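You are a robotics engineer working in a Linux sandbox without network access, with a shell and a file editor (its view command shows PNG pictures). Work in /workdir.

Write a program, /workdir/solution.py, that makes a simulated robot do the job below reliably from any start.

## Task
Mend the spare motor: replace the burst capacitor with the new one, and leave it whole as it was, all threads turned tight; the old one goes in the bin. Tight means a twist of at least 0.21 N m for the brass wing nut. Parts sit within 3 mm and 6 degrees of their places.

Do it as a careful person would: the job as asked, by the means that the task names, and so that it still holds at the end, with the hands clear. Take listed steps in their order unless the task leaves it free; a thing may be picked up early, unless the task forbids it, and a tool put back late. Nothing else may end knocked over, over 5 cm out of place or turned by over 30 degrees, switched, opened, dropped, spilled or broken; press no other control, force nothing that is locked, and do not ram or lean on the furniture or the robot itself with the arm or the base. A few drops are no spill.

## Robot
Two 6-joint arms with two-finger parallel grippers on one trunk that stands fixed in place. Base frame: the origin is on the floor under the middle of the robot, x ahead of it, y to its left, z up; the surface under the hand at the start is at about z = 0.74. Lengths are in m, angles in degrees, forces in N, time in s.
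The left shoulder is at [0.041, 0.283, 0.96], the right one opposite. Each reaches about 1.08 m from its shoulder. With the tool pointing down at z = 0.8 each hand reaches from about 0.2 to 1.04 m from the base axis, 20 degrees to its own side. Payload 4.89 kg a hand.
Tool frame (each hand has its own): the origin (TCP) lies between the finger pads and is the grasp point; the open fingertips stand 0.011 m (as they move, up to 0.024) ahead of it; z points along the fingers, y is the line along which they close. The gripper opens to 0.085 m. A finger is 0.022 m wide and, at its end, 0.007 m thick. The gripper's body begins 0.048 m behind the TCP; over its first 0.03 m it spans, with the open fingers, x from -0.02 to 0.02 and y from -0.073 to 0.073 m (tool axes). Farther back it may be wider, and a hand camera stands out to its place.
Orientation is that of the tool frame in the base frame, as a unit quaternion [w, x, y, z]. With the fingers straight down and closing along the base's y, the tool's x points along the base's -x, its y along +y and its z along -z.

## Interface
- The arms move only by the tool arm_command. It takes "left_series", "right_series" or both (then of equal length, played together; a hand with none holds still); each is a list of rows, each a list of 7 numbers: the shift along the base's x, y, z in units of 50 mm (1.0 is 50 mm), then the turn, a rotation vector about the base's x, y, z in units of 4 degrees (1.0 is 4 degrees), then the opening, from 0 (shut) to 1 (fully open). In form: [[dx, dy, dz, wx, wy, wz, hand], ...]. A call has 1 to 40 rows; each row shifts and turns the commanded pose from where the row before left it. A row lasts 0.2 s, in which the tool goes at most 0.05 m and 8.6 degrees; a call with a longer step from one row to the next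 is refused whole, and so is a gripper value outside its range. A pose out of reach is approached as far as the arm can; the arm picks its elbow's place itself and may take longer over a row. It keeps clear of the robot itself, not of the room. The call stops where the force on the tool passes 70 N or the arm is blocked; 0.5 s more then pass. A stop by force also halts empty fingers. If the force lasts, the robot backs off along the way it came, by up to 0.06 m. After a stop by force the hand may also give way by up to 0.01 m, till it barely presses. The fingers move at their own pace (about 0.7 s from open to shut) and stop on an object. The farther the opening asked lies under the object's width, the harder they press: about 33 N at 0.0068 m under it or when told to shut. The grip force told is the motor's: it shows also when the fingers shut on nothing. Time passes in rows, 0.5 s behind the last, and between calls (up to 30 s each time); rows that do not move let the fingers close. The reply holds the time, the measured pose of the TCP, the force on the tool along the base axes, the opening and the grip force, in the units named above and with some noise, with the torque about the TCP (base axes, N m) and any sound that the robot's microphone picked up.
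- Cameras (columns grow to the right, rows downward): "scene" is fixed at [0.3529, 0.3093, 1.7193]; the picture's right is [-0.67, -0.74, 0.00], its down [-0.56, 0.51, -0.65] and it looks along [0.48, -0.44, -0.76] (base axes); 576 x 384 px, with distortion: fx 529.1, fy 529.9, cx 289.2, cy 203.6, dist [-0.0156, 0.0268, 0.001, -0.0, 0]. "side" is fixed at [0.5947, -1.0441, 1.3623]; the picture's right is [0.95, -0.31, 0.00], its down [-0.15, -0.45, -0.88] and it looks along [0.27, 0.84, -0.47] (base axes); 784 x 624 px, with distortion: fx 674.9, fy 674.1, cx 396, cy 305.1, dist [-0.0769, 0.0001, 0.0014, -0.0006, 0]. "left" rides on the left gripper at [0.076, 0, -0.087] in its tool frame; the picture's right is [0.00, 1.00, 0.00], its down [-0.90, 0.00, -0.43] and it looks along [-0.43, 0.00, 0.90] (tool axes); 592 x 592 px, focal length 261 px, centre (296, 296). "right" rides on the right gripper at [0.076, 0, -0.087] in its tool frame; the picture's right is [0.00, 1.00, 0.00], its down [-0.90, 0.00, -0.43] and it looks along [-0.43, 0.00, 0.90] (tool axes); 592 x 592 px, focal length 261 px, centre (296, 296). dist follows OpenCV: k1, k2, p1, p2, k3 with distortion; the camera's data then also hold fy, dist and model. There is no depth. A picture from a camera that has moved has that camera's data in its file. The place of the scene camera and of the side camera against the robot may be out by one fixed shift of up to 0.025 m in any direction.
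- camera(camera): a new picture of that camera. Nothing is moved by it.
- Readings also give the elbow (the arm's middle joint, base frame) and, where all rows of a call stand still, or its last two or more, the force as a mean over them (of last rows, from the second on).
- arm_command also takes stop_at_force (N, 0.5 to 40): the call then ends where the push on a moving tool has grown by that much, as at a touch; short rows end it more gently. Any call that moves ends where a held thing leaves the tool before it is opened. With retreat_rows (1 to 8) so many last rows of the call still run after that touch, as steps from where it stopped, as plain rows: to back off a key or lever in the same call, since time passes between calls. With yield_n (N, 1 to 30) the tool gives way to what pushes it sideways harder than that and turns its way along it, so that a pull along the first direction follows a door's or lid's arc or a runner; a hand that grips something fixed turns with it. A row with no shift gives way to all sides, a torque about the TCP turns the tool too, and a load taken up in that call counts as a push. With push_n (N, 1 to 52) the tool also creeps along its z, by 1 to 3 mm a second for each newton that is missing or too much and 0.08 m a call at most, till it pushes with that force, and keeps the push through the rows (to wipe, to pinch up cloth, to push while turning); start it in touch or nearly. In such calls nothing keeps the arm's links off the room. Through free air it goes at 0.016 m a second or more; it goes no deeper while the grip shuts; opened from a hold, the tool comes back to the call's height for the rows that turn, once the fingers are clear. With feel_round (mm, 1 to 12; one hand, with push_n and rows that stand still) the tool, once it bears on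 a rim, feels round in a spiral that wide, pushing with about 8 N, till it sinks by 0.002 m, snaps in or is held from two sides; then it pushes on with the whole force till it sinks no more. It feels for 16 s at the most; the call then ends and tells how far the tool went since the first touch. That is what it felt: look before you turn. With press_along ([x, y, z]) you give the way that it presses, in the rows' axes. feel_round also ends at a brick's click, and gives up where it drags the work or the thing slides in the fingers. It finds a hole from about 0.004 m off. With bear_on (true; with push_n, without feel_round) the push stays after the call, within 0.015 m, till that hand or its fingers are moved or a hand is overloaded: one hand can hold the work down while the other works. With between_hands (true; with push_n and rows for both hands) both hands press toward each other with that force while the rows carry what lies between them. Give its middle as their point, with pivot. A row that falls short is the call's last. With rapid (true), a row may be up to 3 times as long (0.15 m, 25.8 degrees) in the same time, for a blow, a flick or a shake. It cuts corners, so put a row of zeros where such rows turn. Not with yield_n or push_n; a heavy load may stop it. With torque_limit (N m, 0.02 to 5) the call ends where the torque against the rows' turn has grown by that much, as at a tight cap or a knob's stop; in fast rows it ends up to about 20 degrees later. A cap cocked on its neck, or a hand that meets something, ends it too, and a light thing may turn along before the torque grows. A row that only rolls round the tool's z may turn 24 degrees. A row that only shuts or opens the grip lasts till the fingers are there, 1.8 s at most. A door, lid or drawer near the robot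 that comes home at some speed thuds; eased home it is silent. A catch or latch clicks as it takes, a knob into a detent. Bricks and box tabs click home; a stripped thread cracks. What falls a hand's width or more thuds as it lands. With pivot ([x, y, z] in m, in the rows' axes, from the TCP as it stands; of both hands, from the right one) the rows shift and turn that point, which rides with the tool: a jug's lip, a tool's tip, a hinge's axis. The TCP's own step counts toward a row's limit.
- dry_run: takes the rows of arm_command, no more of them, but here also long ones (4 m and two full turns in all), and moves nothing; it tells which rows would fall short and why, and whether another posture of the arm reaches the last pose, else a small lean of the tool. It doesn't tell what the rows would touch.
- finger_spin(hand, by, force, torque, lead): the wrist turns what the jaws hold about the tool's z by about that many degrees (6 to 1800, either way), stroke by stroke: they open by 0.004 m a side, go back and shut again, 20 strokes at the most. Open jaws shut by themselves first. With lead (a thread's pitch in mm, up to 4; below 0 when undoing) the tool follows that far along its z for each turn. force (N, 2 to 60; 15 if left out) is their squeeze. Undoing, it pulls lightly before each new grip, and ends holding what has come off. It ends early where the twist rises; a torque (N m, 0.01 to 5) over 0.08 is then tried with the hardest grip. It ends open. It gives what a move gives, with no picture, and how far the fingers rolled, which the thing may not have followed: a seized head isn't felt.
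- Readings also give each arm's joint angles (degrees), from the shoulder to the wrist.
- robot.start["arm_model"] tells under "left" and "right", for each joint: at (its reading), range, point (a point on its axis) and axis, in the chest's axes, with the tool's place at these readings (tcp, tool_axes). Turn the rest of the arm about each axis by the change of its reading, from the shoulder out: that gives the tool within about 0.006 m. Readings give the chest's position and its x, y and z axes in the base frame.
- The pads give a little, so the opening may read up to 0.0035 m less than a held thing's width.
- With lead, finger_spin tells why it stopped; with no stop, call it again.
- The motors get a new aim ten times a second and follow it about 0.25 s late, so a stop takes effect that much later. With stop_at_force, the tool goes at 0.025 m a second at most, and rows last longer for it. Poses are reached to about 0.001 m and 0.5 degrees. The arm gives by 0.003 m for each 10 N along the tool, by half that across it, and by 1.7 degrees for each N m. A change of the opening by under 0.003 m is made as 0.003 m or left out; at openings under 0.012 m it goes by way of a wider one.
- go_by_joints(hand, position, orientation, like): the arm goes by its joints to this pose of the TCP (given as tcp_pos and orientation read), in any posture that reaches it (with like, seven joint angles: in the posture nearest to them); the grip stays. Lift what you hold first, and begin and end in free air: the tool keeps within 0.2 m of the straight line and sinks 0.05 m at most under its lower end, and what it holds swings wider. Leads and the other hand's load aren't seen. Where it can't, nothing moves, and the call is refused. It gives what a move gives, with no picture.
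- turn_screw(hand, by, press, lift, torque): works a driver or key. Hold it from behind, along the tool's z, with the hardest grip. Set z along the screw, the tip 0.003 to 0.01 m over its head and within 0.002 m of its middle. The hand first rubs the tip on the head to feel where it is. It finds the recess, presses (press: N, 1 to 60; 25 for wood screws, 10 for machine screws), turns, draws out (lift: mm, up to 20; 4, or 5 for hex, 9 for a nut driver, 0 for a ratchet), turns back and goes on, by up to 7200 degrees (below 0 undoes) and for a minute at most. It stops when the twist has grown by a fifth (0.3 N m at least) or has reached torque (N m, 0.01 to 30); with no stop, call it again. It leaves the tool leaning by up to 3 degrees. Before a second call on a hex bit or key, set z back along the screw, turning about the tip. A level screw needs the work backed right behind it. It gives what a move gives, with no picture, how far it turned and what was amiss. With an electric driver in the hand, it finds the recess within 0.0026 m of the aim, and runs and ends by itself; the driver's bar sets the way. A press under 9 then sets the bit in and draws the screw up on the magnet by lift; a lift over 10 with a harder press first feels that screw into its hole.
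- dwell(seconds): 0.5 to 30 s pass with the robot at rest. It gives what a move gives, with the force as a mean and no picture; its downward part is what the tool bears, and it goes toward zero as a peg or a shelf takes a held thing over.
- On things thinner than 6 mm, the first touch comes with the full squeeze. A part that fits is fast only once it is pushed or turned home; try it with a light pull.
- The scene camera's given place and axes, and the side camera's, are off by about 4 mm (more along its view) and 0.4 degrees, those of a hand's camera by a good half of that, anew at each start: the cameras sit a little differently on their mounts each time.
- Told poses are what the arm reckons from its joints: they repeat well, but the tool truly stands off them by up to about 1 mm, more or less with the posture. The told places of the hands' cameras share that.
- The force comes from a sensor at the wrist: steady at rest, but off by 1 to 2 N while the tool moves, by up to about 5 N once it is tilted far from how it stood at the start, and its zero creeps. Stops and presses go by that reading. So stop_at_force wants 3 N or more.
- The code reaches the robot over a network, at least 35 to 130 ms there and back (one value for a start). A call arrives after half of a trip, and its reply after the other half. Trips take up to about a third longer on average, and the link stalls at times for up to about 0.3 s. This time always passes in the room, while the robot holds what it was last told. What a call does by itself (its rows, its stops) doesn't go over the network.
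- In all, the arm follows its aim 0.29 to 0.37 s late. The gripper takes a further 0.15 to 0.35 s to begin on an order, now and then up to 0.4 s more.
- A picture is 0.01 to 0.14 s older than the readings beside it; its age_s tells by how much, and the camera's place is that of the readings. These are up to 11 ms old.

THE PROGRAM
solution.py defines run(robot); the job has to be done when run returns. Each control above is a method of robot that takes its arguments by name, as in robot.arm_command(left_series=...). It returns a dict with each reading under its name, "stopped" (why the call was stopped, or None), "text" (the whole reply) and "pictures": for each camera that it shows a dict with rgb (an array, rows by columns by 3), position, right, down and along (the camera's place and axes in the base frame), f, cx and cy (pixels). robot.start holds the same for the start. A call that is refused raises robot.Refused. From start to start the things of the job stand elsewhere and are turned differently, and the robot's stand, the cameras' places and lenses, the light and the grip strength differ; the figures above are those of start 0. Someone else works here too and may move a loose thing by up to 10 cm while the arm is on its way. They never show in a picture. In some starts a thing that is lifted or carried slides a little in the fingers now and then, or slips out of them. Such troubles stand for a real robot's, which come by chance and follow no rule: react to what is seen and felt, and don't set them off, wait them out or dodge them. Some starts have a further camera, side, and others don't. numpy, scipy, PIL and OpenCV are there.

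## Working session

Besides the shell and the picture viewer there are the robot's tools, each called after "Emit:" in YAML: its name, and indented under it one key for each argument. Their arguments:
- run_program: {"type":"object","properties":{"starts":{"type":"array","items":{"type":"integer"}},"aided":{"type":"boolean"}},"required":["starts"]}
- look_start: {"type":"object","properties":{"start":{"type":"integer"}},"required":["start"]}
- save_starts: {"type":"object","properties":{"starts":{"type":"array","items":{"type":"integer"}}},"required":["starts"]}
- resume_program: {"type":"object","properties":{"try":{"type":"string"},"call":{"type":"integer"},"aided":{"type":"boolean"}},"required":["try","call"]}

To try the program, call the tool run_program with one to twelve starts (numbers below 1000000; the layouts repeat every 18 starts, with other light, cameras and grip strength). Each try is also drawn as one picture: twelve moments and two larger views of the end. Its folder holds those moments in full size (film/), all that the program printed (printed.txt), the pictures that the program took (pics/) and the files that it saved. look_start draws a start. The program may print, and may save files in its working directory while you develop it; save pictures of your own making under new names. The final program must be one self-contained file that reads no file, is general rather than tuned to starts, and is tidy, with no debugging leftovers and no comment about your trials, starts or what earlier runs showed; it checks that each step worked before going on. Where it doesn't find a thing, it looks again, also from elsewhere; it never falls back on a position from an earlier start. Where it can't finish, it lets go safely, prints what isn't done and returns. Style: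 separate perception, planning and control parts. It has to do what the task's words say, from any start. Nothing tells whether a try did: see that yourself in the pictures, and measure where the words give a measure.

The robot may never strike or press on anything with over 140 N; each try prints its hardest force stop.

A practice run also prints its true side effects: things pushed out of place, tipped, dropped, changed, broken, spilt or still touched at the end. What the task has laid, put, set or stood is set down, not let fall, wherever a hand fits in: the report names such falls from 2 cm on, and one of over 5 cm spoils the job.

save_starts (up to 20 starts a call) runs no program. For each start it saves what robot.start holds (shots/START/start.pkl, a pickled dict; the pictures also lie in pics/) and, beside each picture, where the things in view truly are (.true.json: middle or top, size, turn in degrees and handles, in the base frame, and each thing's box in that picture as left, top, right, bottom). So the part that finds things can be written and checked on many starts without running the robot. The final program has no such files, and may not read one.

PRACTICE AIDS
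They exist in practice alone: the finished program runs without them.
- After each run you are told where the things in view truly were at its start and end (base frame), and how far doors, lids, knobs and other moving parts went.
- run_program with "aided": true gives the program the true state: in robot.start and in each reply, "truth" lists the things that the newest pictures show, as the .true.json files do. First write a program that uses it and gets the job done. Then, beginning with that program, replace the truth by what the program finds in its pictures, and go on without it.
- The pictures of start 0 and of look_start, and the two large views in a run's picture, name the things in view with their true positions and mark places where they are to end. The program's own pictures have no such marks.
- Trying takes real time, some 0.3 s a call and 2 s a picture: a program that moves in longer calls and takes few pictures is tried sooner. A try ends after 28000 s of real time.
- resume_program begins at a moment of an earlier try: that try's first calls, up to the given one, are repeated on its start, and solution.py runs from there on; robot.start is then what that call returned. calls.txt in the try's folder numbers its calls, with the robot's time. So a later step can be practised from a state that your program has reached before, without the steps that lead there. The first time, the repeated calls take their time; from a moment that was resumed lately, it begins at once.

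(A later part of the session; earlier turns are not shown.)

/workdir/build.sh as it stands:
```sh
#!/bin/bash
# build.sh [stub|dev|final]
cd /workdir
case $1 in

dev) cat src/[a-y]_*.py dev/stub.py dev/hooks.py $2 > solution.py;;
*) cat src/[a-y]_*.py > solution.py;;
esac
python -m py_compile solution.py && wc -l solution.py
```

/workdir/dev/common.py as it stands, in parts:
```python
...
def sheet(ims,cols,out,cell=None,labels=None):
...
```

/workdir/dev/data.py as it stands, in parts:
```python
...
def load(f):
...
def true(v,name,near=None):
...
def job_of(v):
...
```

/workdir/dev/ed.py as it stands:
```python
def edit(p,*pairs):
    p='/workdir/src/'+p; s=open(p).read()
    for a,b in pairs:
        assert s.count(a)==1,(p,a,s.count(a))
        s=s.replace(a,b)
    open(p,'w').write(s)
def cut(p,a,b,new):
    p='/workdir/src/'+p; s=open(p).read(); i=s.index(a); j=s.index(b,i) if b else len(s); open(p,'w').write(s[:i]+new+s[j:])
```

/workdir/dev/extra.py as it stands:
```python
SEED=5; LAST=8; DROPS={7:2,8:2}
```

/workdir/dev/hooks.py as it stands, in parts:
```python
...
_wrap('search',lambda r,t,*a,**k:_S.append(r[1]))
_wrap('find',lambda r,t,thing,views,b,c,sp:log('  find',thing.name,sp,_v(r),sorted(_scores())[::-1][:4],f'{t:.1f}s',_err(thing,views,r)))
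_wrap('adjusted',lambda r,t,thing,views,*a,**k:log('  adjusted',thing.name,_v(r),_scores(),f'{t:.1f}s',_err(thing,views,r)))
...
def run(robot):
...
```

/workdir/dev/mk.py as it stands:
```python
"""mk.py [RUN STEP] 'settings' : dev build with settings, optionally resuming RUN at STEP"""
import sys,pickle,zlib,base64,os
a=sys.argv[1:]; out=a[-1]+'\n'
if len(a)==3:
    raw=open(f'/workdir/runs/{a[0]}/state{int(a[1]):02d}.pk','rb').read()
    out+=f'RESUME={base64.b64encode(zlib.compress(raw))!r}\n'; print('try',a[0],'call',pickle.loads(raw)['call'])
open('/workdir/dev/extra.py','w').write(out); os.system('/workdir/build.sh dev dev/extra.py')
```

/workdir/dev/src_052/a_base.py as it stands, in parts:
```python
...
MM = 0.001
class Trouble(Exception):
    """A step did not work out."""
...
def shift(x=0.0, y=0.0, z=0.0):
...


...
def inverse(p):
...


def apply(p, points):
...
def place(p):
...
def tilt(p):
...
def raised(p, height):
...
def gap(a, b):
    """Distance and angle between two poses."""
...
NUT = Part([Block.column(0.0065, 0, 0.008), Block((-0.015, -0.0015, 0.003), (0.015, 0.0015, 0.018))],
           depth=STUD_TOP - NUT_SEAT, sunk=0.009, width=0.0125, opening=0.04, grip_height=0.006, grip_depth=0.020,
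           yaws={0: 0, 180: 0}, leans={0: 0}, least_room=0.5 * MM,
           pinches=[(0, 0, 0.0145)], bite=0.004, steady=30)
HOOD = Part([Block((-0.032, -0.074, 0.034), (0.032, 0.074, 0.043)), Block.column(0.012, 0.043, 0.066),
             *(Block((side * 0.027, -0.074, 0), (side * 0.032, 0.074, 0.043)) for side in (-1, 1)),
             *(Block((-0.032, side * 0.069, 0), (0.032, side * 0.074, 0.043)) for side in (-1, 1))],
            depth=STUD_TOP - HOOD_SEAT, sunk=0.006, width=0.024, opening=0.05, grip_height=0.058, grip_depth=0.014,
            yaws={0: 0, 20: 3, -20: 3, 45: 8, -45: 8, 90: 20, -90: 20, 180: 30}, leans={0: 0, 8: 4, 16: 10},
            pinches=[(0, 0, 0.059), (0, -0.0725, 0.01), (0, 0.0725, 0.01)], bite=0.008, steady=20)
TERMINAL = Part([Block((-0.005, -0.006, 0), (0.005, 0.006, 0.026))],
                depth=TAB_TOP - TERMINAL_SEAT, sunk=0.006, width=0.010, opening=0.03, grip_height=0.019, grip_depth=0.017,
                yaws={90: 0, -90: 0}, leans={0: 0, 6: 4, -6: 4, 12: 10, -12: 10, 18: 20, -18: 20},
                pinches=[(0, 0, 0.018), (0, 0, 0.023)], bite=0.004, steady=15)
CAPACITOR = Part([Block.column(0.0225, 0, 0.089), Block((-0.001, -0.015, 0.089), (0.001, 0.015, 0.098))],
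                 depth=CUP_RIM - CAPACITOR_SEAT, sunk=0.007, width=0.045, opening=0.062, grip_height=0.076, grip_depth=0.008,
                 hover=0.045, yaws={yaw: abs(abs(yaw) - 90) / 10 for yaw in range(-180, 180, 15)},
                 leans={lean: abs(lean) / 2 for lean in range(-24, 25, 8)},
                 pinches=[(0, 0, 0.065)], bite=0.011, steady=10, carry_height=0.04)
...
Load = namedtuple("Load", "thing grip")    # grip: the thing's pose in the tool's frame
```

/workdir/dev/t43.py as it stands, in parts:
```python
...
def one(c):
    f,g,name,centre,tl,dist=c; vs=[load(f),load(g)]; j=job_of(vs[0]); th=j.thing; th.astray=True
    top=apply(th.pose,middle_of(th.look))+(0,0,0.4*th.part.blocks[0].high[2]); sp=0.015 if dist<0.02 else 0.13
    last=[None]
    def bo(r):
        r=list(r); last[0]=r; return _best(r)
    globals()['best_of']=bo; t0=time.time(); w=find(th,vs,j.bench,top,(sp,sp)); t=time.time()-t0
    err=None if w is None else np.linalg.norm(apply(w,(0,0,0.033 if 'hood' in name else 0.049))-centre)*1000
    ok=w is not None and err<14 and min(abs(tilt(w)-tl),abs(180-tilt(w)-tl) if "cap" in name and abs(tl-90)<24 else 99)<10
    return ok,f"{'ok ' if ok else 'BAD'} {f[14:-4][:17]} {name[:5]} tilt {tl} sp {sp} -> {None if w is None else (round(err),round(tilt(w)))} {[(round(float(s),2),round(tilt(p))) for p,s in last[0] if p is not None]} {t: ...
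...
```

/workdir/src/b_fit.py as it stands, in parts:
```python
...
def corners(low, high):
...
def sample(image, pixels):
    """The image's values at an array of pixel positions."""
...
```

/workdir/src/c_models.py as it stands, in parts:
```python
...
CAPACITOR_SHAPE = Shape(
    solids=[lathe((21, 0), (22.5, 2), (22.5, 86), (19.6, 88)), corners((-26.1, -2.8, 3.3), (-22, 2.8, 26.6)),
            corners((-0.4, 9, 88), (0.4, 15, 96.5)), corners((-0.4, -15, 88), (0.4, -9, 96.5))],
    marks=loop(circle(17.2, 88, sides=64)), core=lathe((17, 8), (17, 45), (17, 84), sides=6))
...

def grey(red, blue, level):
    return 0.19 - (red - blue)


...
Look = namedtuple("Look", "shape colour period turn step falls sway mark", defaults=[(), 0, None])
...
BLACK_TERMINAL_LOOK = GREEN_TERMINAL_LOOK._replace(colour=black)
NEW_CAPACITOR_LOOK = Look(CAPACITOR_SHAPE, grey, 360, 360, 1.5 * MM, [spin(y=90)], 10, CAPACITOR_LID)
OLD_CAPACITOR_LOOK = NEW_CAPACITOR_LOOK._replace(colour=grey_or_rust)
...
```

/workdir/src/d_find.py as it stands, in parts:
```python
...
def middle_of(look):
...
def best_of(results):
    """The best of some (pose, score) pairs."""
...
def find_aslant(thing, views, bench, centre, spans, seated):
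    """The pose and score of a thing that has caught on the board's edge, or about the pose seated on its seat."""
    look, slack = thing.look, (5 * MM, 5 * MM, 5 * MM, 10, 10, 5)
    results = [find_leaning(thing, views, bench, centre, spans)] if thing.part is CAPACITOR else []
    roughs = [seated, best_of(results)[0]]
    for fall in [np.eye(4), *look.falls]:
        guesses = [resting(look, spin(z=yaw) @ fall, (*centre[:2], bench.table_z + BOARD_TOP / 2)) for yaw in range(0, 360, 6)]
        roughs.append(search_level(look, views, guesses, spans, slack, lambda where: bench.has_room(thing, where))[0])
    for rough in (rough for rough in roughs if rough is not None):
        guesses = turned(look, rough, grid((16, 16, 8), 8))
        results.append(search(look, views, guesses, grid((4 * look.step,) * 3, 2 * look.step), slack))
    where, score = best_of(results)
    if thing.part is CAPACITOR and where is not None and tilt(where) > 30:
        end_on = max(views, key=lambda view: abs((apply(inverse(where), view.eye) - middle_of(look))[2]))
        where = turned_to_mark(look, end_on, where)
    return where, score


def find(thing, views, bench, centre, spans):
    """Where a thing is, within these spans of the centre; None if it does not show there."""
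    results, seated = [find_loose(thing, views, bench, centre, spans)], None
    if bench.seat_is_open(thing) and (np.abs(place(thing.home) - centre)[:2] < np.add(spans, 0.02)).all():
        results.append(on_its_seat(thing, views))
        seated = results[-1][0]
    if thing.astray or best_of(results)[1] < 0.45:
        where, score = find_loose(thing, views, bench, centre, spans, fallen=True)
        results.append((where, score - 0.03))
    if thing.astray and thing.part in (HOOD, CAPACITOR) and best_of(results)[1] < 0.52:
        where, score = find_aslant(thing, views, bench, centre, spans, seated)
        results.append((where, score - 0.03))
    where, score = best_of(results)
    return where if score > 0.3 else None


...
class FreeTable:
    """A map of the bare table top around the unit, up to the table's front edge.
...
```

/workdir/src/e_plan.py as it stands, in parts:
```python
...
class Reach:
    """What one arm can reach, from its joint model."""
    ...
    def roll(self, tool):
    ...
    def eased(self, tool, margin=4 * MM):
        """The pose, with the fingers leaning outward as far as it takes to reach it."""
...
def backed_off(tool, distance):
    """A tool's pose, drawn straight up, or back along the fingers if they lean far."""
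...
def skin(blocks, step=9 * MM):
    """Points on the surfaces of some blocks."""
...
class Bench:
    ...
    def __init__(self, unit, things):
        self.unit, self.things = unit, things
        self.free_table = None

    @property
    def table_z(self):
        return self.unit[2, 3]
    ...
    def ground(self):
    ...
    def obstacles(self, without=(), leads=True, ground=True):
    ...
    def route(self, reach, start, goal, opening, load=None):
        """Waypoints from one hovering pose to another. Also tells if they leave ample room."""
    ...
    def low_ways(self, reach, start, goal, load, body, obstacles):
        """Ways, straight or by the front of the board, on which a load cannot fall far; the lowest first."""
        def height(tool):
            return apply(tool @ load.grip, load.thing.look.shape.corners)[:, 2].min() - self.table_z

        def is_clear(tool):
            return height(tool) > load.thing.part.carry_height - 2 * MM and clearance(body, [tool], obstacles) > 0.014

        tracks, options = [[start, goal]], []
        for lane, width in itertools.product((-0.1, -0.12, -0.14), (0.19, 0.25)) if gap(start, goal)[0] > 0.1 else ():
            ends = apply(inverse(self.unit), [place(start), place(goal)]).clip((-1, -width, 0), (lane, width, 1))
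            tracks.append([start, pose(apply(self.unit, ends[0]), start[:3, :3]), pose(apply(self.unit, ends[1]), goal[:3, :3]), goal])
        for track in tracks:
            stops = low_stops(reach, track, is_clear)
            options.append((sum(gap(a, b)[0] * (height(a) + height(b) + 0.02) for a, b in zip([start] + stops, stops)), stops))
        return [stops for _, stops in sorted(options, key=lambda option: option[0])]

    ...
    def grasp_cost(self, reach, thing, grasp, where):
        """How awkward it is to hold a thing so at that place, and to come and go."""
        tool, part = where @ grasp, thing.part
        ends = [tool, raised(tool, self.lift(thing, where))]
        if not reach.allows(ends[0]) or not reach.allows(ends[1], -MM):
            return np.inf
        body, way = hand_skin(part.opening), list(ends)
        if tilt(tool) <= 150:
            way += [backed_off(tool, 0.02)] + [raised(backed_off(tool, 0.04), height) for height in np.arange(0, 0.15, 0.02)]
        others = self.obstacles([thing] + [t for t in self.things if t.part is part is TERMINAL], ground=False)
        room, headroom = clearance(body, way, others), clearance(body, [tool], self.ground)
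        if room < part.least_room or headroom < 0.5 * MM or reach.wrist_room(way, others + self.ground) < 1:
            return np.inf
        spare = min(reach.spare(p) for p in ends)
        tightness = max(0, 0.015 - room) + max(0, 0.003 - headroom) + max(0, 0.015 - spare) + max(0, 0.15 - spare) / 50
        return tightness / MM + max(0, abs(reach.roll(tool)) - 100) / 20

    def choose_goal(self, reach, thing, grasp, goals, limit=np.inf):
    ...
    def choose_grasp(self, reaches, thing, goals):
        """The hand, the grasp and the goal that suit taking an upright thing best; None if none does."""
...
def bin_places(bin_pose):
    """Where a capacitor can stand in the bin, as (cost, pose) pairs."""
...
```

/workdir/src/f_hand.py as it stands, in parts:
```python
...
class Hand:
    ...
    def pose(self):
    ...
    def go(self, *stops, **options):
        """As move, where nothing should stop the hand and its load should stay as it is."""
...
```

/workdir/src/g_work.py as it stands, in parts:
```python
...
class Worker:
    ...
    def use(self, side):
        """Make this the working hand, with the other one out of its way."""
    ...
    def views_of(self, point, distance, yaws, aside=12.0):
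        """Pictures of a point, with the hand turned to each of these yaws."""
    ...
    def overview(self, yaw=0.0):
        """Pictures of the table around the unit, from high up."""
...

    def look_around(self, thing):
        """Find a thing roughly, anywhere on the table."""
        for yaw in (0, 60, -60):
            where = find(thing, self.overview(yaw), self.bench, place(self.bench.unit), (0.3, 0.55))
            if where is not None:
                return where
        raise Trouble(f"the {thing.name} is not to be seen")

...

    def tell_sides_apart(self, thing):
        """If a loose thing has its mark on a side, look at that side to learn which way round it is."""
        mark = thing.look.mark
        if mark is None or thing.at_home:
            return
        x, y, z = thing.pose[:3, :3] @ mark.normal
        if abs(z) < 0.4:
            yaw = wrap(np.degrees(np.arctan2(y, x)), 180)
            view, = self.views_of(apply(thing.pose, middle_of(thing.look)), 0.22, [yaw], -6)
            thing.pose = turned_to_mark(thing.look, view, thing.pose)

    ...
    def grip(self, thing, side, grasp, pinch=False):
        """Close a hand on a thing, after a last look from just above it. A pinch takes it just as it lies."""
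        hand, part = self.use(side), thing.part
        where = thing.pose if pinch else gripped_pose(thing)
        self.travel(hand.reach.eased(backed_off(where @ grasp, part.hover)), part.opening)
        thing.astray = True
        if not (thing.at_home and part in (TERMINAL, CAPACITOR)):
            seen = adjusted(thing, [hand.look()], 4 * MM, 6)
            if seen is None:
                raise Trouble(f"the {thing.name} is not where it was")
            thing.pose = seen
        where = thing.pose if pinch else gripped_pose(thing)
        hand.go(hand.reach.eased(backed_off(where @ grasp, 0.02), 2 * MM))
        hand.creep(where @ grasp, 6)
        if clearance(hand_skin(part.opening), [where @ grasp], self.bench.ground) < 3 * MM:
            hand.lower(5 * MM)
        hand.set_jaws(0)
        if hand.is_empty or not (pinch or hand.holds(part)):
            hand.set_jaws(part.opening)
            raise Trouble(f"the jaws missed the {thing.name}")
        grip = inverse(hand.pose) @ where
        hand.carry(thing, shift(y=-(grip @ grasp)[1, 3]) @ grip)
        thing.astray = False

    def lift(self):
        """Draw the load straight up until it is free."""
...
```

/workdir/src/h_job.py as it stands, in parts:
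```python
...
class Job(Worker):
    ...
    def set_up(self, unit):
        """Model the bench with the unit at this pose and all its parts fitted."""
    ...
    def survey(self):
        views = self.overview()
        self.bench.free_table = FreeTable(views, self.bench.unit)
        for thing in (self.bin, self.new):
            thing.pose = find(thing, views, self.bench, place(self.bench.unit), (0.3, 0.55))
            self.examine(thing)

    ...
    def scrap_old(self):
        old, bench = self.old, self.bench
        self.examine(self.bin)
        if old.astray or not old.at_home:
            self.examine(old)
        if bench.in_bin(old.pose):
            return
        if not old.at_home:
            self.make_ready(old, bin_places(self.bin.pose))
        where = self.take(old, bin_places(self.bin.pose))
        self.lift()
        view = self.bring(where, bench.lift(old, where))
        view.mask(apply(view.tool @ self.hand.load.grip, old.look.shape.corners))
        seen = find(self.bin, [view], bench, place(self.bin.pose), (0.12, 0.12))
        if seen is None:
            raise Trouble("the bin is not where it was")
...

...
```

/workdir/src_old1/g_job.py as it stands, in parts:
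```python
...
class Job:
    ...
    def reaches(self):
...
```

View /workdir/v/a.png

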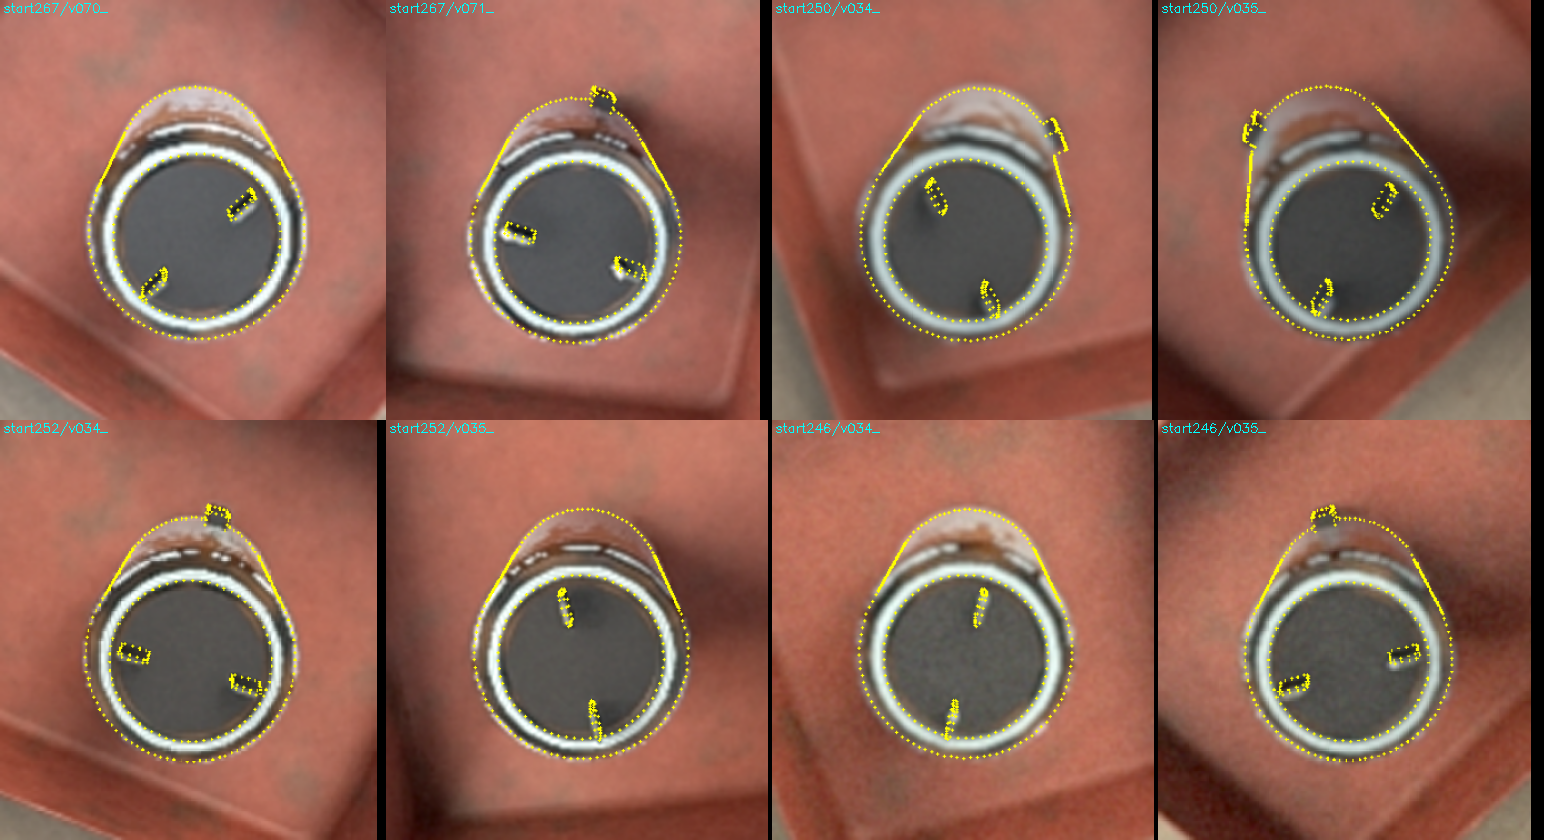

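```bash
cd /workdir && cp -r src dev/src_057 && cat > /tmp/e.py <<'EOF'
exec(open('/workdir/dev/ed.py').read())
edit('c_models.py',
("""def grey(red, blue, level):
    return 0.19 - (red - blue)
""","""def grey(red, blue, level):
    return np.minimum(0.19 - (red - blue), 0.12 + red + blue)
"""),
("Look(CAPACITOR_SHAPE, grey, 360, 360, 1.5 * MM,","Look(CAPACITOR_SHAPE, grey, 360, 30, 1.5 * MM,"))
edit('d_find.py',
('''    """Where a thing is, within these spans of the centre; None if it does not show there."""''',
 '''    """The pose and score of a thing within these spans of the centre; the pose is None if it does not show there."""'''),
("""    where, score = best_of(results)
    return where if score > 0.3 else None
""","""    return best_of((where, score) for where, score in results if score > 0.3)
"""))
edit('g_work.py',
(open('/workdir/src/g_work.py').read().split("    def look_around(self, thing):")[1].split("    def tell_sides_apart")[0].join(["    def look_around(self, thing):",""]),
'''    def sightings(self, thing):
        """A thing's pose and score from close by: where it was, near there, and where it seems to be from high up."""
        bench, rough = self.bench, thing.pose
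        for yaw in (None, 0, 60, -60):
            if yaw is not None:
                rough = find(thing, self.overview(yaw), bench, place(bench.unit), (0.3, 0.55))[0]
            for _ in range(2):
                if rough is not None:
                    thing.pose = rough
                    top = apply(rough, middle_of(thing.look)) + (0, 0, 0.4 * thing.part.blocks[0].high[2])
                    yaws = (-70 * thing.side, 0) if thing.part is TERMINAL else (60, -60)
                    views = self.views_of(top, 0.19, yaws, 0 if thing.part is NUT and thing.at_home else 12)
                    yield find(thing, views, bench, top, (0.015, 0.015))
                    rough = find(thing, views, bench, top, (0.13, 0.13))[0]

    def examine(self, thing):
        """Measure a thing's pose. Other things look a little like a stray grey part, so that has to show plainly."""
        plain = 0.42 if thing.astray and thing.part in (HOOD, CAPACITOR) else 0
        best = (thing.pose, 0.0)
        for sighting in self.sightings(thing):
            best = max(best, sighting, key=lambda result: result[1])
            if best[1] > plain:
                break
        thing.pose = best[0]
        if not best[1]:
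            raise Trouble(f"the {thing.name} is not to be seen")
        self.tell_sides_apart(thing)

'''),
("""        hand.go(hand.reach.eased(backed_off(where @ grasp, 0.02), 2 * MM))
""","""        self.bench.failed_grasps.append(where @ grasp)
        hand.go(hand.reach.eased(backed_off(where @ grasp, 0.02), 2 * MM))
"""),
("""        thing.astray = False

    def lift""","""        thing.astray, self.bench.failed_grasps = False, []

    def lift"""))
edit('h_job.py',
("thing.pose = find(thing, views, self.bench, place(self.bench.unit), (0.3, 0.55))","thing.pose = find(thing, views, self.bench, place(self.bench.unit), (0.3, 0.55))[0]"),
("seen = find(self.bin, [view], bench, place(self.bin.pose), (0.12, 0.12))","seen = find(self.bin, [view], bench, place(self.bin.pose), (0.12, 0.12))[0]"))
edit('e_plan.py',
("""        self.free_table = None

    @property""","""        self.free_table = None
        self.failed_grasps = []

    @property"""),
("""        return tightness / MM + max(0, abs(reach.roll(tool)) - 100) / 20
""","""        failures = sum((np.array(gap(tool, failed)) < (6 * MM, 15)).all() for failed in self.failed_grasps)
        return tightness / MM + max(0, abs(reach.roll(tool)) - 100) / 20 + 10 * failures
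"""))
EOF
python /tmp/e.py; sed -i "s/_wrap('find',lambda r,t,thing,views,b,c,sp:log('  find',thing.name,sp,_v(r),sorted(_scores())\[::-1\]\[:4\],f'{t:.1f}s',_err(thing,views,r)))/_wrap('find',lambda r,t,thing,views,b,c,sp:log('  find',thing.name,sp,_v(r[0]),[round(float(r[1]),2)]+sorted(_scores())[::-1][:3],f'{t:.1f}s',_err(thing,views,r[0])))/" dev/hooks.py; grep -n "_wrap('find'," dev/hooks.py; sed -i 's/w=find(th,vs,j.bench,top,(sp,sp)); t=/w=find(th,vs,j.bench,top,(sp,sp))[0]; t=/' dev/t43.py
cat > dev/t67.py <<'EOF'
import os; os.environ['OMP_NUM_THREADS']='1'; os.environ['OPENBLAS_NUM_THREADS']='1'
exec(open('/workdir/dev/data.py').read()); cv2.setNumThreads(1)
from multiprocessing import Pool
C=pickle.load(open('/workdir/dev/capposes.pk','rb'))
def one(a):
    c,w0,e0=a; run,looks,name,sp,p,yaw,tl,sc,err=c
    vs=[load(f'{run}/v{n}.pkl') for n in looks]; j=job_of(vs[0]); th=j.by[name+' capacitor']
    top=apply(th.pose,middle_of(th.look))+(0,0,0.4*th.part.blocks[0].high[2])
    t0=time.time(); w,s=find(th,vs,j.bench,top,(sp,sp))
    t=true(vs[-1],name+' capacitor'); 
    e=None if t is None or w is None else np.linalg.norm(apply(w,(0,0,0.049))-np.array(vs[-1].t['centre']))*1000
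    return name,run[14:26],looks[-1][:3],th.astray,sc,e0,s,e,None if w is None else tilt(w),time.time()-t0
if __name__=='__main__':
    with Pool(2) as p: R=p.map(one,[c for c in C if c[2] is not None],1)
    pickle.dump(R,open('/tmp/t67.pk','wb'))
    for name in ('new','burst'):
        T=[r for r in R if r[0]==name and r[5]<20]; F=[r for r in R if r[0]==name and r[5]>=20]
        print(name,'true',len(T),'old',np.percentile([r[4] for r in T],[0,5,25,50]),'new',np.percentile([r[6] for r in T],[0,5,25,50]))
        for r in T:
            if r[7] is None or r[7]>r[5]+2 or r[6]<0.45: print('   ',*[round(x,2) if isinstance(x,float) else x for x in r])
        print(name,'false',np.sort([r[6] for r in F]))
EOF
time python dev/t67.py
```

```text
62:_wrap('find',lambda r,t,thing,views,b,c,sp:log('  find',thing.name,sp,_v(r[0]),[round(float(r[1]),2)]+sorted(_scores())[::-1][:3],f'{t:.1f}s',_err(thing,views,r[0])))
new true 52 old [0.1  0.13 0.27 0.56] new [0.43 0.44 0.56 0.63]
    new 052_start237 069 True 0.29 1.95 0.44 1.95 57.14 6.61
    new 052_start237 074 True 0.28 2.11 0.44 2.11 56.98 6.0
    new 052_start237 079 True 0.3 2.09 0.44 2.09 57.03 6.65
    new 052_start237 084 True 0.31 2.11 0.43 2.11 56.98 6.4
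new false [0.   0.   0.   0.   0.   0.   0.   0.   0.   0.   0.   0.   0.   0.   0.   0.   0.   0.   0.3  0.32 0.32 0.32 0.32 0.32 0.33 0.33 0.34 0.34 0.34 0.34 0.34 0.34 0.34 0.35 0.35 0.35 0.35 0.35 0.35
 0.36 0.36 0.36 0.37 0.37 0.37 0.38 0.38]
burst true 63 old [0.13 0.15 0.2  0.43] new [0.31 0.44 0.47 0.53]
    burst 050_start4 042 True 0.19 1.75 0.42 1.75 54.0 4.68
    burst 050_start4 044 True 0.23 16.02 0.39 16.02 67.47 5.68
    burst 050_start4 049 True 0.22 2.94 0.45 2.94 54.86 4.84
    burst 053_start243 051 False 0.15 10.86 0.44 10.86 88.99 1.07
    burst 054_start248 060 True 0.42 3.42 0.44 3.23 1.08 4.1
    burst 057_start273 053 True 0.34 17.43 0.31 17.43 111.94 3.81
burst false [0.35 0.47 0.47 0.48 0.49 0.49 0.49 0.49 0.49 0.56 0.56 0.57 0.6  0.75]
real	4m33.292s
user	8m53.873s
sys	0m3.121s
```

```bash
cd /workdir && python dev/mk.py 057_start265 28 'LAST=8'
```

```text
2275 solution.py
try 057_start265 call 253
```

Emit:
resume_program:
  try: "057_start265"
  call: 253
  aided: true

```text
start 265: the program ran to its end; ended at 831 s after 57 calls; force stops 0; side effects: none; picture: runs/058_start265/film.png
truly, at the start (base frame, m): new capacitor middle [0.691, -0.275, 0.789], turned -169.0 degrees; green terminal hood middle [0.755, -0.05, 0.881], turned -90.0 degrees; brass wing nut middle [0.755, 0.006, 0.9], turned -90.0 degrees; brass wing nut middle [0.755, -0.106, 0.9], turned -90.0 degrees; burst capacitor middle [0.753, -0.05, 0.813], turned -90.0 degrees; scrap tray top [0.797, 0.296, 0.744], turned -99.0 degrees; bin middle [0.797, 0.296, 0.765], turned -99.0 degrees; green motor lead middle [0.81, -0.105, 0.829]
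truly, at the end (base frame, m): new capacitor middle [0.753, -0.05, 0.813], turned -90.0 degrees; green terminal hood middle [0.8, -0.338, 0.773], turned -90.0 degrees; black push-on terminal middle [0.766, 0.081, 0.774], turned -104.0 degrees; green push-on terminal middle [0.765, -0.181, 0.774], turned -76.0 degrees; brass wing nut middle [0.633, 0.057, 0.749], turned 0.0 degrees; brass wing nut middle [0.633, -0.156, 0.749], turned -180.0 degrees; burst capacitor middle [0.766, 0.264, 0.793], turned -90.0 degrees
```

```bash
cd /workdir && grep -E "STEP|DROP|find |TROUBLE|adjusted" runs/058_start265/log.txt | cut -c1-170; python dev/mk.py 057_start270 48 'LAST=8'
```

```text
STEP 8 seat the new capacitor call 253 state 8
  find new capacitor (0.015, 0.015) [746.  -45.5 763.6] y115.6 t3 [0.38, 0.41, 0.38, 0.37] 4.8s ERR [105.7 -22.2  49.6] 113.6
  find new capacitor (0.13, 0.13) [591.4 -25.6 764.9] y-1.8 t90 [0.43, 0.46, 0.46, 0.45] 23.0s ERR [-2.4 -1.9  2.7] -3.8
  find new capacitor (0.015, 0.015) [591.1 -25.2 764.3] y-2.1 t91 [0.54, 0.57, 0.57, 0.17] 0.7s ERR [-2.7 -1.4  1.3] -4.1
  adjusted new capacitor [591.  -25.3 764.3] y-2.0 t91 [0.56] 0.0s ERR [-2.8 -1.4  1.3] -4.0
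  find new capacitor (0.015, 0.015) [637.4 143.3 739.4] y-86.4 t0 [0.63, 0.63, 0.63, 0.08] 0.8s ERR [ 0.1  0.9 -0.6] -8.4
  adjusted new capacitor [637.4 143.1 739.4] y-86.4 t0 [0.5] 0.1s ERR [ 0.1  0.7 -0.6] -8.4
  adjusted new capacitor [638.3 143.1 739.4] y-78.0 t0 [0.73] 0.1s ERR [ 1.   0.7 -0.6] -0.0
  find new capacitor (0.015, 0.015) [755.4 -49.7 764.6] y-0.1 t0 [0.78, 0.78, 0.78, 0.74] 0.7s ERR [0.4 0.3 0.6] -0.1
2275 solution.py
try 057_start270 call 334
```

Emit:
resume_program:
  try: "057_start270"
  call: 334
  aided: true

```text
start 270: the program ran to its end; ended at 1145 s after 70 calls; force stops 0; side effects: start nut on the floor; picture: runs/059_start270/film.png
truly, at the start (base frame, m): new capacitor middle [0.775, -0.314, 0.789], turned -133.0 degrees; green terminal hood middle [0.855, -0.1, 0.881], turned -90.0 degrees; brass wing nut middle [0.855, -0.044, 0.9], turned -90.0 degrees; brass wing nut middle [0.855, -0.156, 0.9], turned -90.0 degrees; burst capacitor middle [0.853, -0.1, 0.813], turned -90.0 degrees; scrap tray top [0.88, 0.193, 0.744], turned -54.0 degrees
truly, at the end (base frame, m): new capacitor middle [0.853, -0.1, 0.813], turned -90.0 degrees; green terminal hood middle [0.889, -0.388, 0.773], turned -90.0 degrees; black push-on terminal middle [0.834, 0.032, 0.774], turned -112.0 degrees; brass wing nut middle [0.733, 0.008, 0.749], turned 180.0 degrees; brass wing nut middle [0.717, 0.256, 0.005], turned 71.0 degrees; burst capacitor middle [0.93, 0.184, 0.792], turned 163.0 degrees; scrap tray top [0.882, 0.193, 0.744], turned -53.0 degrees
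```

```bash
cd /workdir && ls runs/059_start270/ runs/059_start270/film | head -60; grep -E "STEP|DROP|find |TROUBLE|adjusted" runs/059_start270/log.txt | cut -c1-170; cat > dev/t68.py <<'EOF'
exec(open('/workdir/dev/data.py').read())
import matplotlib; matplotlib.use('Agg')
EOF
python dev/t68.py
```

```text
runs/059_start270/:
calls.txt
film
film.png
log.txt
pics
printed.txt
solution.py
state08.pk
v001_r_seat_new-sightings.pkl
v001_r_seat_new-sightings.png
v002_r_seat_new-sightings.pkl
v002_r_seat_new-sightings.png
v003_r_seat_new-sightings.pkl
v003_r_seat_new-sightings.png
v004_r_seat_new-sightings.pkl
v004_r_seat_new-sightings.png
v005_r_seat_new-overview.pkl
v005_r_seat_new-overview.png
v006_r_seat_new-overview.pkl
v006_r_seat_new-overview.png
v007_l_seat_new-overview.pkl
v007_l_seat_new-overview.png
v008_l_seat_new-overview.pkl
v008_l_seat_new-overview.png
v009_r_seat_new-sightings.pkl
v009_r_seat_new-sightings.png
v010_r_seat_new-sightings.pkl
v010_r_seat_new-sightings.png
v011_r_seat_new-tell_sides_apart.pkl
v011_r_seat_new-tell_sides_apart.png
v012_r_seat_new-grip.pkl
v012_r_seat_new-grip.png
v013_r_seat_new-bring.pkl
v013_r_seat_new-bring.png
v014_r_seat_new-sightings.pkl
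v014_r_seat_new-sightings.png
v015_r_seat_new-sightings.pkl
v015_r_seat_new-sightings.png
v016_r_seat_new-find_key.pkl
v016_r_seat_new-find_key.png
v017_r_seat_new-find_key.pkl
v017_r_seat_new-find_key.png
v018_r_seat_new-find_key.pkl
v018_r_seat_new-find_key.png
v019_r_seat_new-grip.pkl
v019_r_seat_new-grip.png
v020_r_seat_new-bring.pkl
v020_r_seat_new-bring.png
v021_r_seat_new-sightings.pkl
v021_r_seat_new-sightings.png
v022_r_seat_new-sightings.pkl
v022_r_seat_new-sightings.png

runs/059_start270/film:
00_0s.png
01_47s.png
02_95s.png
03_146s.png
04_184s.png
STEP 8 seat the new capacitor call 334 state 8
  find new capacitor (0.015, 0.015) None [0.0, 0.03, 0.02, 0.0] 2.6s 
  find new capacitor (0.13, 0.13) [ 847.6 -151.9  760. ] y151.3 t22 [0.31, 0.34, 0.34, 0.34] 21.2s ERR [137.2 234.6  44.6] 5.3
  find new capacitor (0.015, 0.015) [ 845.3 -174.3  765.5] y68.6 t89 [0.34, 0.37, 0.36, 0.36] 6.5s ERR [150.9 252.9   6.3] -77.4
  find new capacitor (0.13, 0.13) [ 845.3 -174.3  765.5] y68.6 t89 [0.34, 0.37, 0.37, 0.36] 20.4s ERR [150.9 252.9   6.3] -77.4
  find new capacitor (0.3, 0.55) [ 655.6 -352.2  763.1] y-7.2 t91 [0.61, 0.64, 0.63, 0.37] 27.8s ERR [ 1.4 -0.1  2. ] -153.2
  find new capacitor (0.015, 0.015) [ 729.2 -400.7  762.7] y153.8 t90 [0.57, 0.6, 0.6, 0.18] 0.9s ERR [-5.4  4.9  2.2] 7.8
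  adjusted new capacitor [ 656.3 -352.3  762.1] y-40.8 t90 [0.55] 0.0s ERR [2.2 0.  2.2] 173.2
  find new capacitor (0.015, 0.015) [732.8 -76.6 739.9] y137.9 t0 [0.68, 0.68, 0.68] 0.4s ERR [ 0.2  0.  -0.1] 2.9
  adjusted new capacitor [732.8 -76.4 739.9] y137.9 t0 [0.65] 0.2s ERR [ 0.3  0.1 -0.1] 2.9
  adjusted new capacitor [732.9 -76.4 739.9] y135.6 t0 [0.71] 0.0s ERR [ 0.3  0.2 -0.1] 0.6
  find new capacitor (0.015, 0.015) [ 855.2 -100.5  763.9] y0.3 t0 [0.73, 0.73, 0.73, 0.69] 0.6s ERR [ 0.2 -0.5 -0.1] 0.3Traceback (most recent call last):
  File "/workdir/dev/t68.py", line 2, in <module>
    import matplotlib; matplotlib.use('Agg')
    ^^^^^^^^^^^^^^^^^
ModuleNotFoundError: No module named 'matplotlib'
```

```bash
cd /workdir && cat > dev/t68.py <<'EOF'
exec(open('/workdir/dev/data.py').read())
def job_from(f):
    d=pickle.load(open(f,'rb')); j=Job.__new__(Job); j.nuts={}; j.terminals={}; j.set_up(d['unit'])
    ft=j.bench.free_table=FreeTable.__new__(FreeTable); ft.__dict__.update(d['free'])
    if not hasattr(ft,'back'): ft.back=ft.corner@shift(0.49,0.1)
    for t in j.bench.things: t.pose,t.home,t.astray=d['things'][t.name]
    j.by={t.name:t for t in j.bench.things}; return j
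def plan_view(j,paths=()):
    B=j.bench; S=0.55; U=inverse(B.unit)
    def px(p): q=apply(U,p); return np.int32(np.c_[(0.5-q[:,1])*1000*S,(0.2-q[:,0])*1000*S])
    im=np.zeros((int(500*S),int(1000*S),3),np.uint8); r,c=np.mgrid[:im.shape[0],:im.shape[1]]
    x=0.2-r/S/1000; y=0.5-c/S/1000; d=sample(B.free_table.distance,np.dstack([(y+0.6)/0.005,(x+0.35)/0.005]))
    im[d>0.004]=(70,90,110)
    for w,b in B.obstacles()+B.ground[1:]:
        cv2.polylines(im,[cv2.convexHull(px(apply(w,skin([b],0.01) if b.is_round else corners(b.low,b.high))))],True,(255,255,255),1)
    for p in paths: cv2.polylines(im,[px(np.array(p))],False,(0,255,255),1)
    return im
if __name__=='__main__':
    got={}
    for f in sorted(glob.glob('/workdir/runs/05[4-7]*/state07.pk')):
        got[int(f.split('start')[1].split('/')[0])%18]=f
    ims=[plan_view(job_from(got[k])) for k in sorted(got)]
    sheet(ims,3,'a',labels=[f'{k} {place(job_from(got[k]).bench.unit)[:2]}' for k in sorted(got)])
EOF
python dev/t68.py
```

```text
(no output)
```

View /workdir/v/a.png

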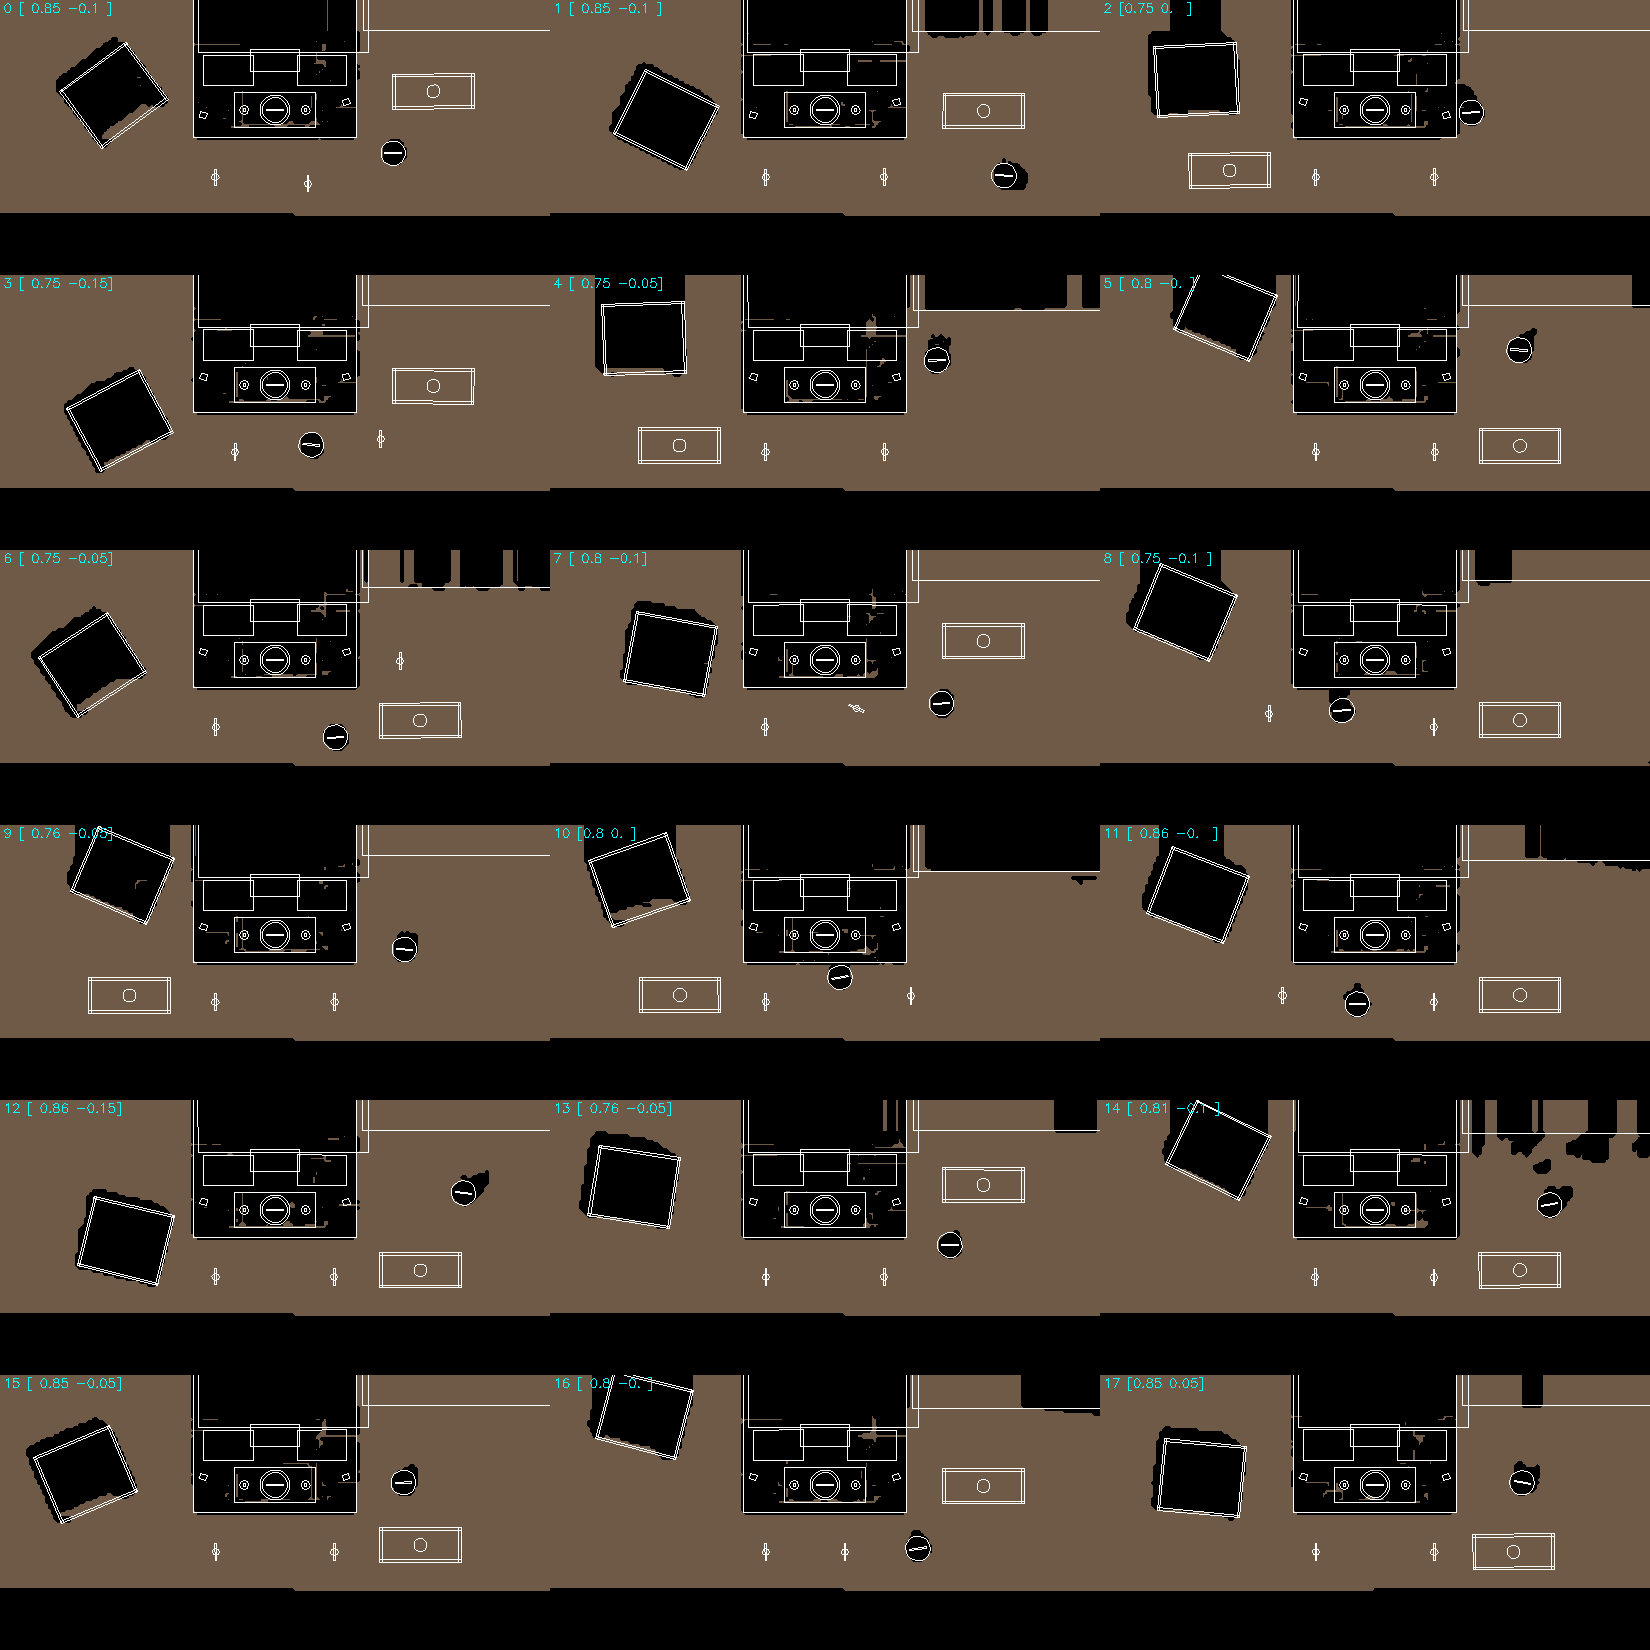

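```bash
cd /workdir && cat > /tmp/e.py <<'EOF'
exec(open('/workdir/dev/ed.py').read())
edit('e_plan.py',("itertools.product((-0.1, -0.12, -0.14), (0.19, 0.25))","itertools.product((-0.08, -0.1, -0.12, -0.14), (0.19, 0.25))"))
EOF
python /tmp/e.py; cat > dev/t69.py <<'EOF'
src=open('/workdir/dev/t68.py').read().split("if __name__")[0]; exec(src)
start=pickle.load(open(glob.glob('/workdir/shots/*/start.pkl')[0],'rb')); reaches={s:Reach(start,s) for s in ('left','right')}
got={}
for f in sorted(glob.glob('/workdir/runs/05[4-7]*/state07.pk')): got[int(f.split('start')[1].split('/')[0])%18]=f
ims=[]
for k in sorted(got):
    j=job_from(got[k]); B=j.bench; paths=[]
    for th,goals in ((j.old,bin_places(j.bin.pose)),(j.new,[(0,j.new.home)])):
        side,grasp,goal=B.choose_grasp(reaches,th,goals); R=reaches[side]
        a=raised(th.pose@grasp,B.lift(th,th.pose)); b=raised(goal@grasp,B.lift(th,goal)+0.01)
        t0=time.time(); stops,wide=B.route(R,R.eased(a),R.eased(b),0.045,Load(th,inverse(grasp)))
        paths.append([place(p@inverse(grasp)) for p in [a]+stops]); print(k,th.name,f'{time.time()-t0:.1f}s',[tuple(np.round(apply(inverse(B.unit),p)*1000).astype(int).tolist()) for p in paths[-1][1:-1]]) if k%4==0 else 0
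        th.pose=goal
    ims.append(plan_view(job_from(got[k]),paths))
sheet(ims,3,'a',labels=sorted(got))
EOF
python dev/t69.py
```

```text
0 burst capacitor 1.6s [(0, 0, 73), (-79, 0, 73), (-79, 0, 61), (-80, 12, 61), (-80, 12, 55), (-80, 24, 55), (-80, 24, 43), (-78, 189, 43), (-70, 197, 43), (-70, 197, 55), (-62, 205, 55), (-62, 205, 67), (2, 269, 67), (2, 269, 69), (27, 293, 69)]
0 new capacitor 1.1s [(-79, -215, 43), (-80, -190, 43), (-80, -11, 43), (-80, -11, 61), (-80, 0, 61), (-80, 0, 67), (0, 0, 67)]
4 burst capacitor 2.4s [(0, 0, 67), (-80, 0, 67), (-80, 0, 61), (-80, 12, 61), (-80, 12, 43), (-80, 131, 43), (-80, 131, 61), (-80, 190, 61), (-25, 236, 61), (-25, 236, 67), (57, 306, 67), (57, 306, 68), (84, 329, 68)]
4 new capacitor 1.2s [(45, -204, 43), (-80, -190, 43), (-80, -89, 43), (-80, -89, 49), (-80, -11, 49), (-80, -11, 61), (-80, 0, 61), (-80, 0, 67), (0, 0, 67)]
8 burst capacitor 2.3s [(0, 0, 67), (-57, 0, 67), (-57, 0, 109), (-69, 0, 109), (-69, 0, 115), (-80, 0, 115), (-80, 131, 115), (-80, 131, 109), (-80, 142, 109), (-80, 142, 43), (-80, 190, 43), (-27, 239, 43), (-27, 239, 61), (-19, 247, 61), (-19, 247, 67), (86, 345, 67)]
8 new capacitor 0.8s [(-92, 60, 68), (0, 0, 68)]
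12 burst capacitor 2.0s [(0, 0, 67), (-80, 0, 67), (-80, 0, 61), (-80, 12, 61), (-80, 12, 49), (-80, 131, 49), (-80, 131, 61), (-80, 143, 61), (-80, 143, 67), (-80, 191, 67), (-56, 271, 68)]
12 new capacitor 2.0s [(31, -343, 43), (-25, -266, 43), (-25, -266, 55), (-32, -257, 55), (-32, -257, 61), (-80, -190, 61), (-80, -134, 61), (-80, -134, 55), (-80, -123, 55), (-80, -123, 43), (-80, -11, 43), (-80, -11, 61), (-80, 0, 61), (-80, 0, 67), (0, 0, 67)]
16 burst capacitor 1.6s [(0, 0, 67), (-80, 0, 67), (-80, 0, 61), (-80, 12, 61), (-80, 12, 43), (-80, 190, 43), (-11, 236, 43), (-11, 236, 61), (-1, 243, 61), (-1, 243, 67), (98, 308, 67), (98, 308, 68), (128, 328, 68)]
16 new capacitor 1.1s [(-116, -169, 43), (-116, -169, 43), (-82, -11, 43), (-82, -11, 61), (-80, 0, 61), (-80, 0, 67), (0, 0, 67)]
```

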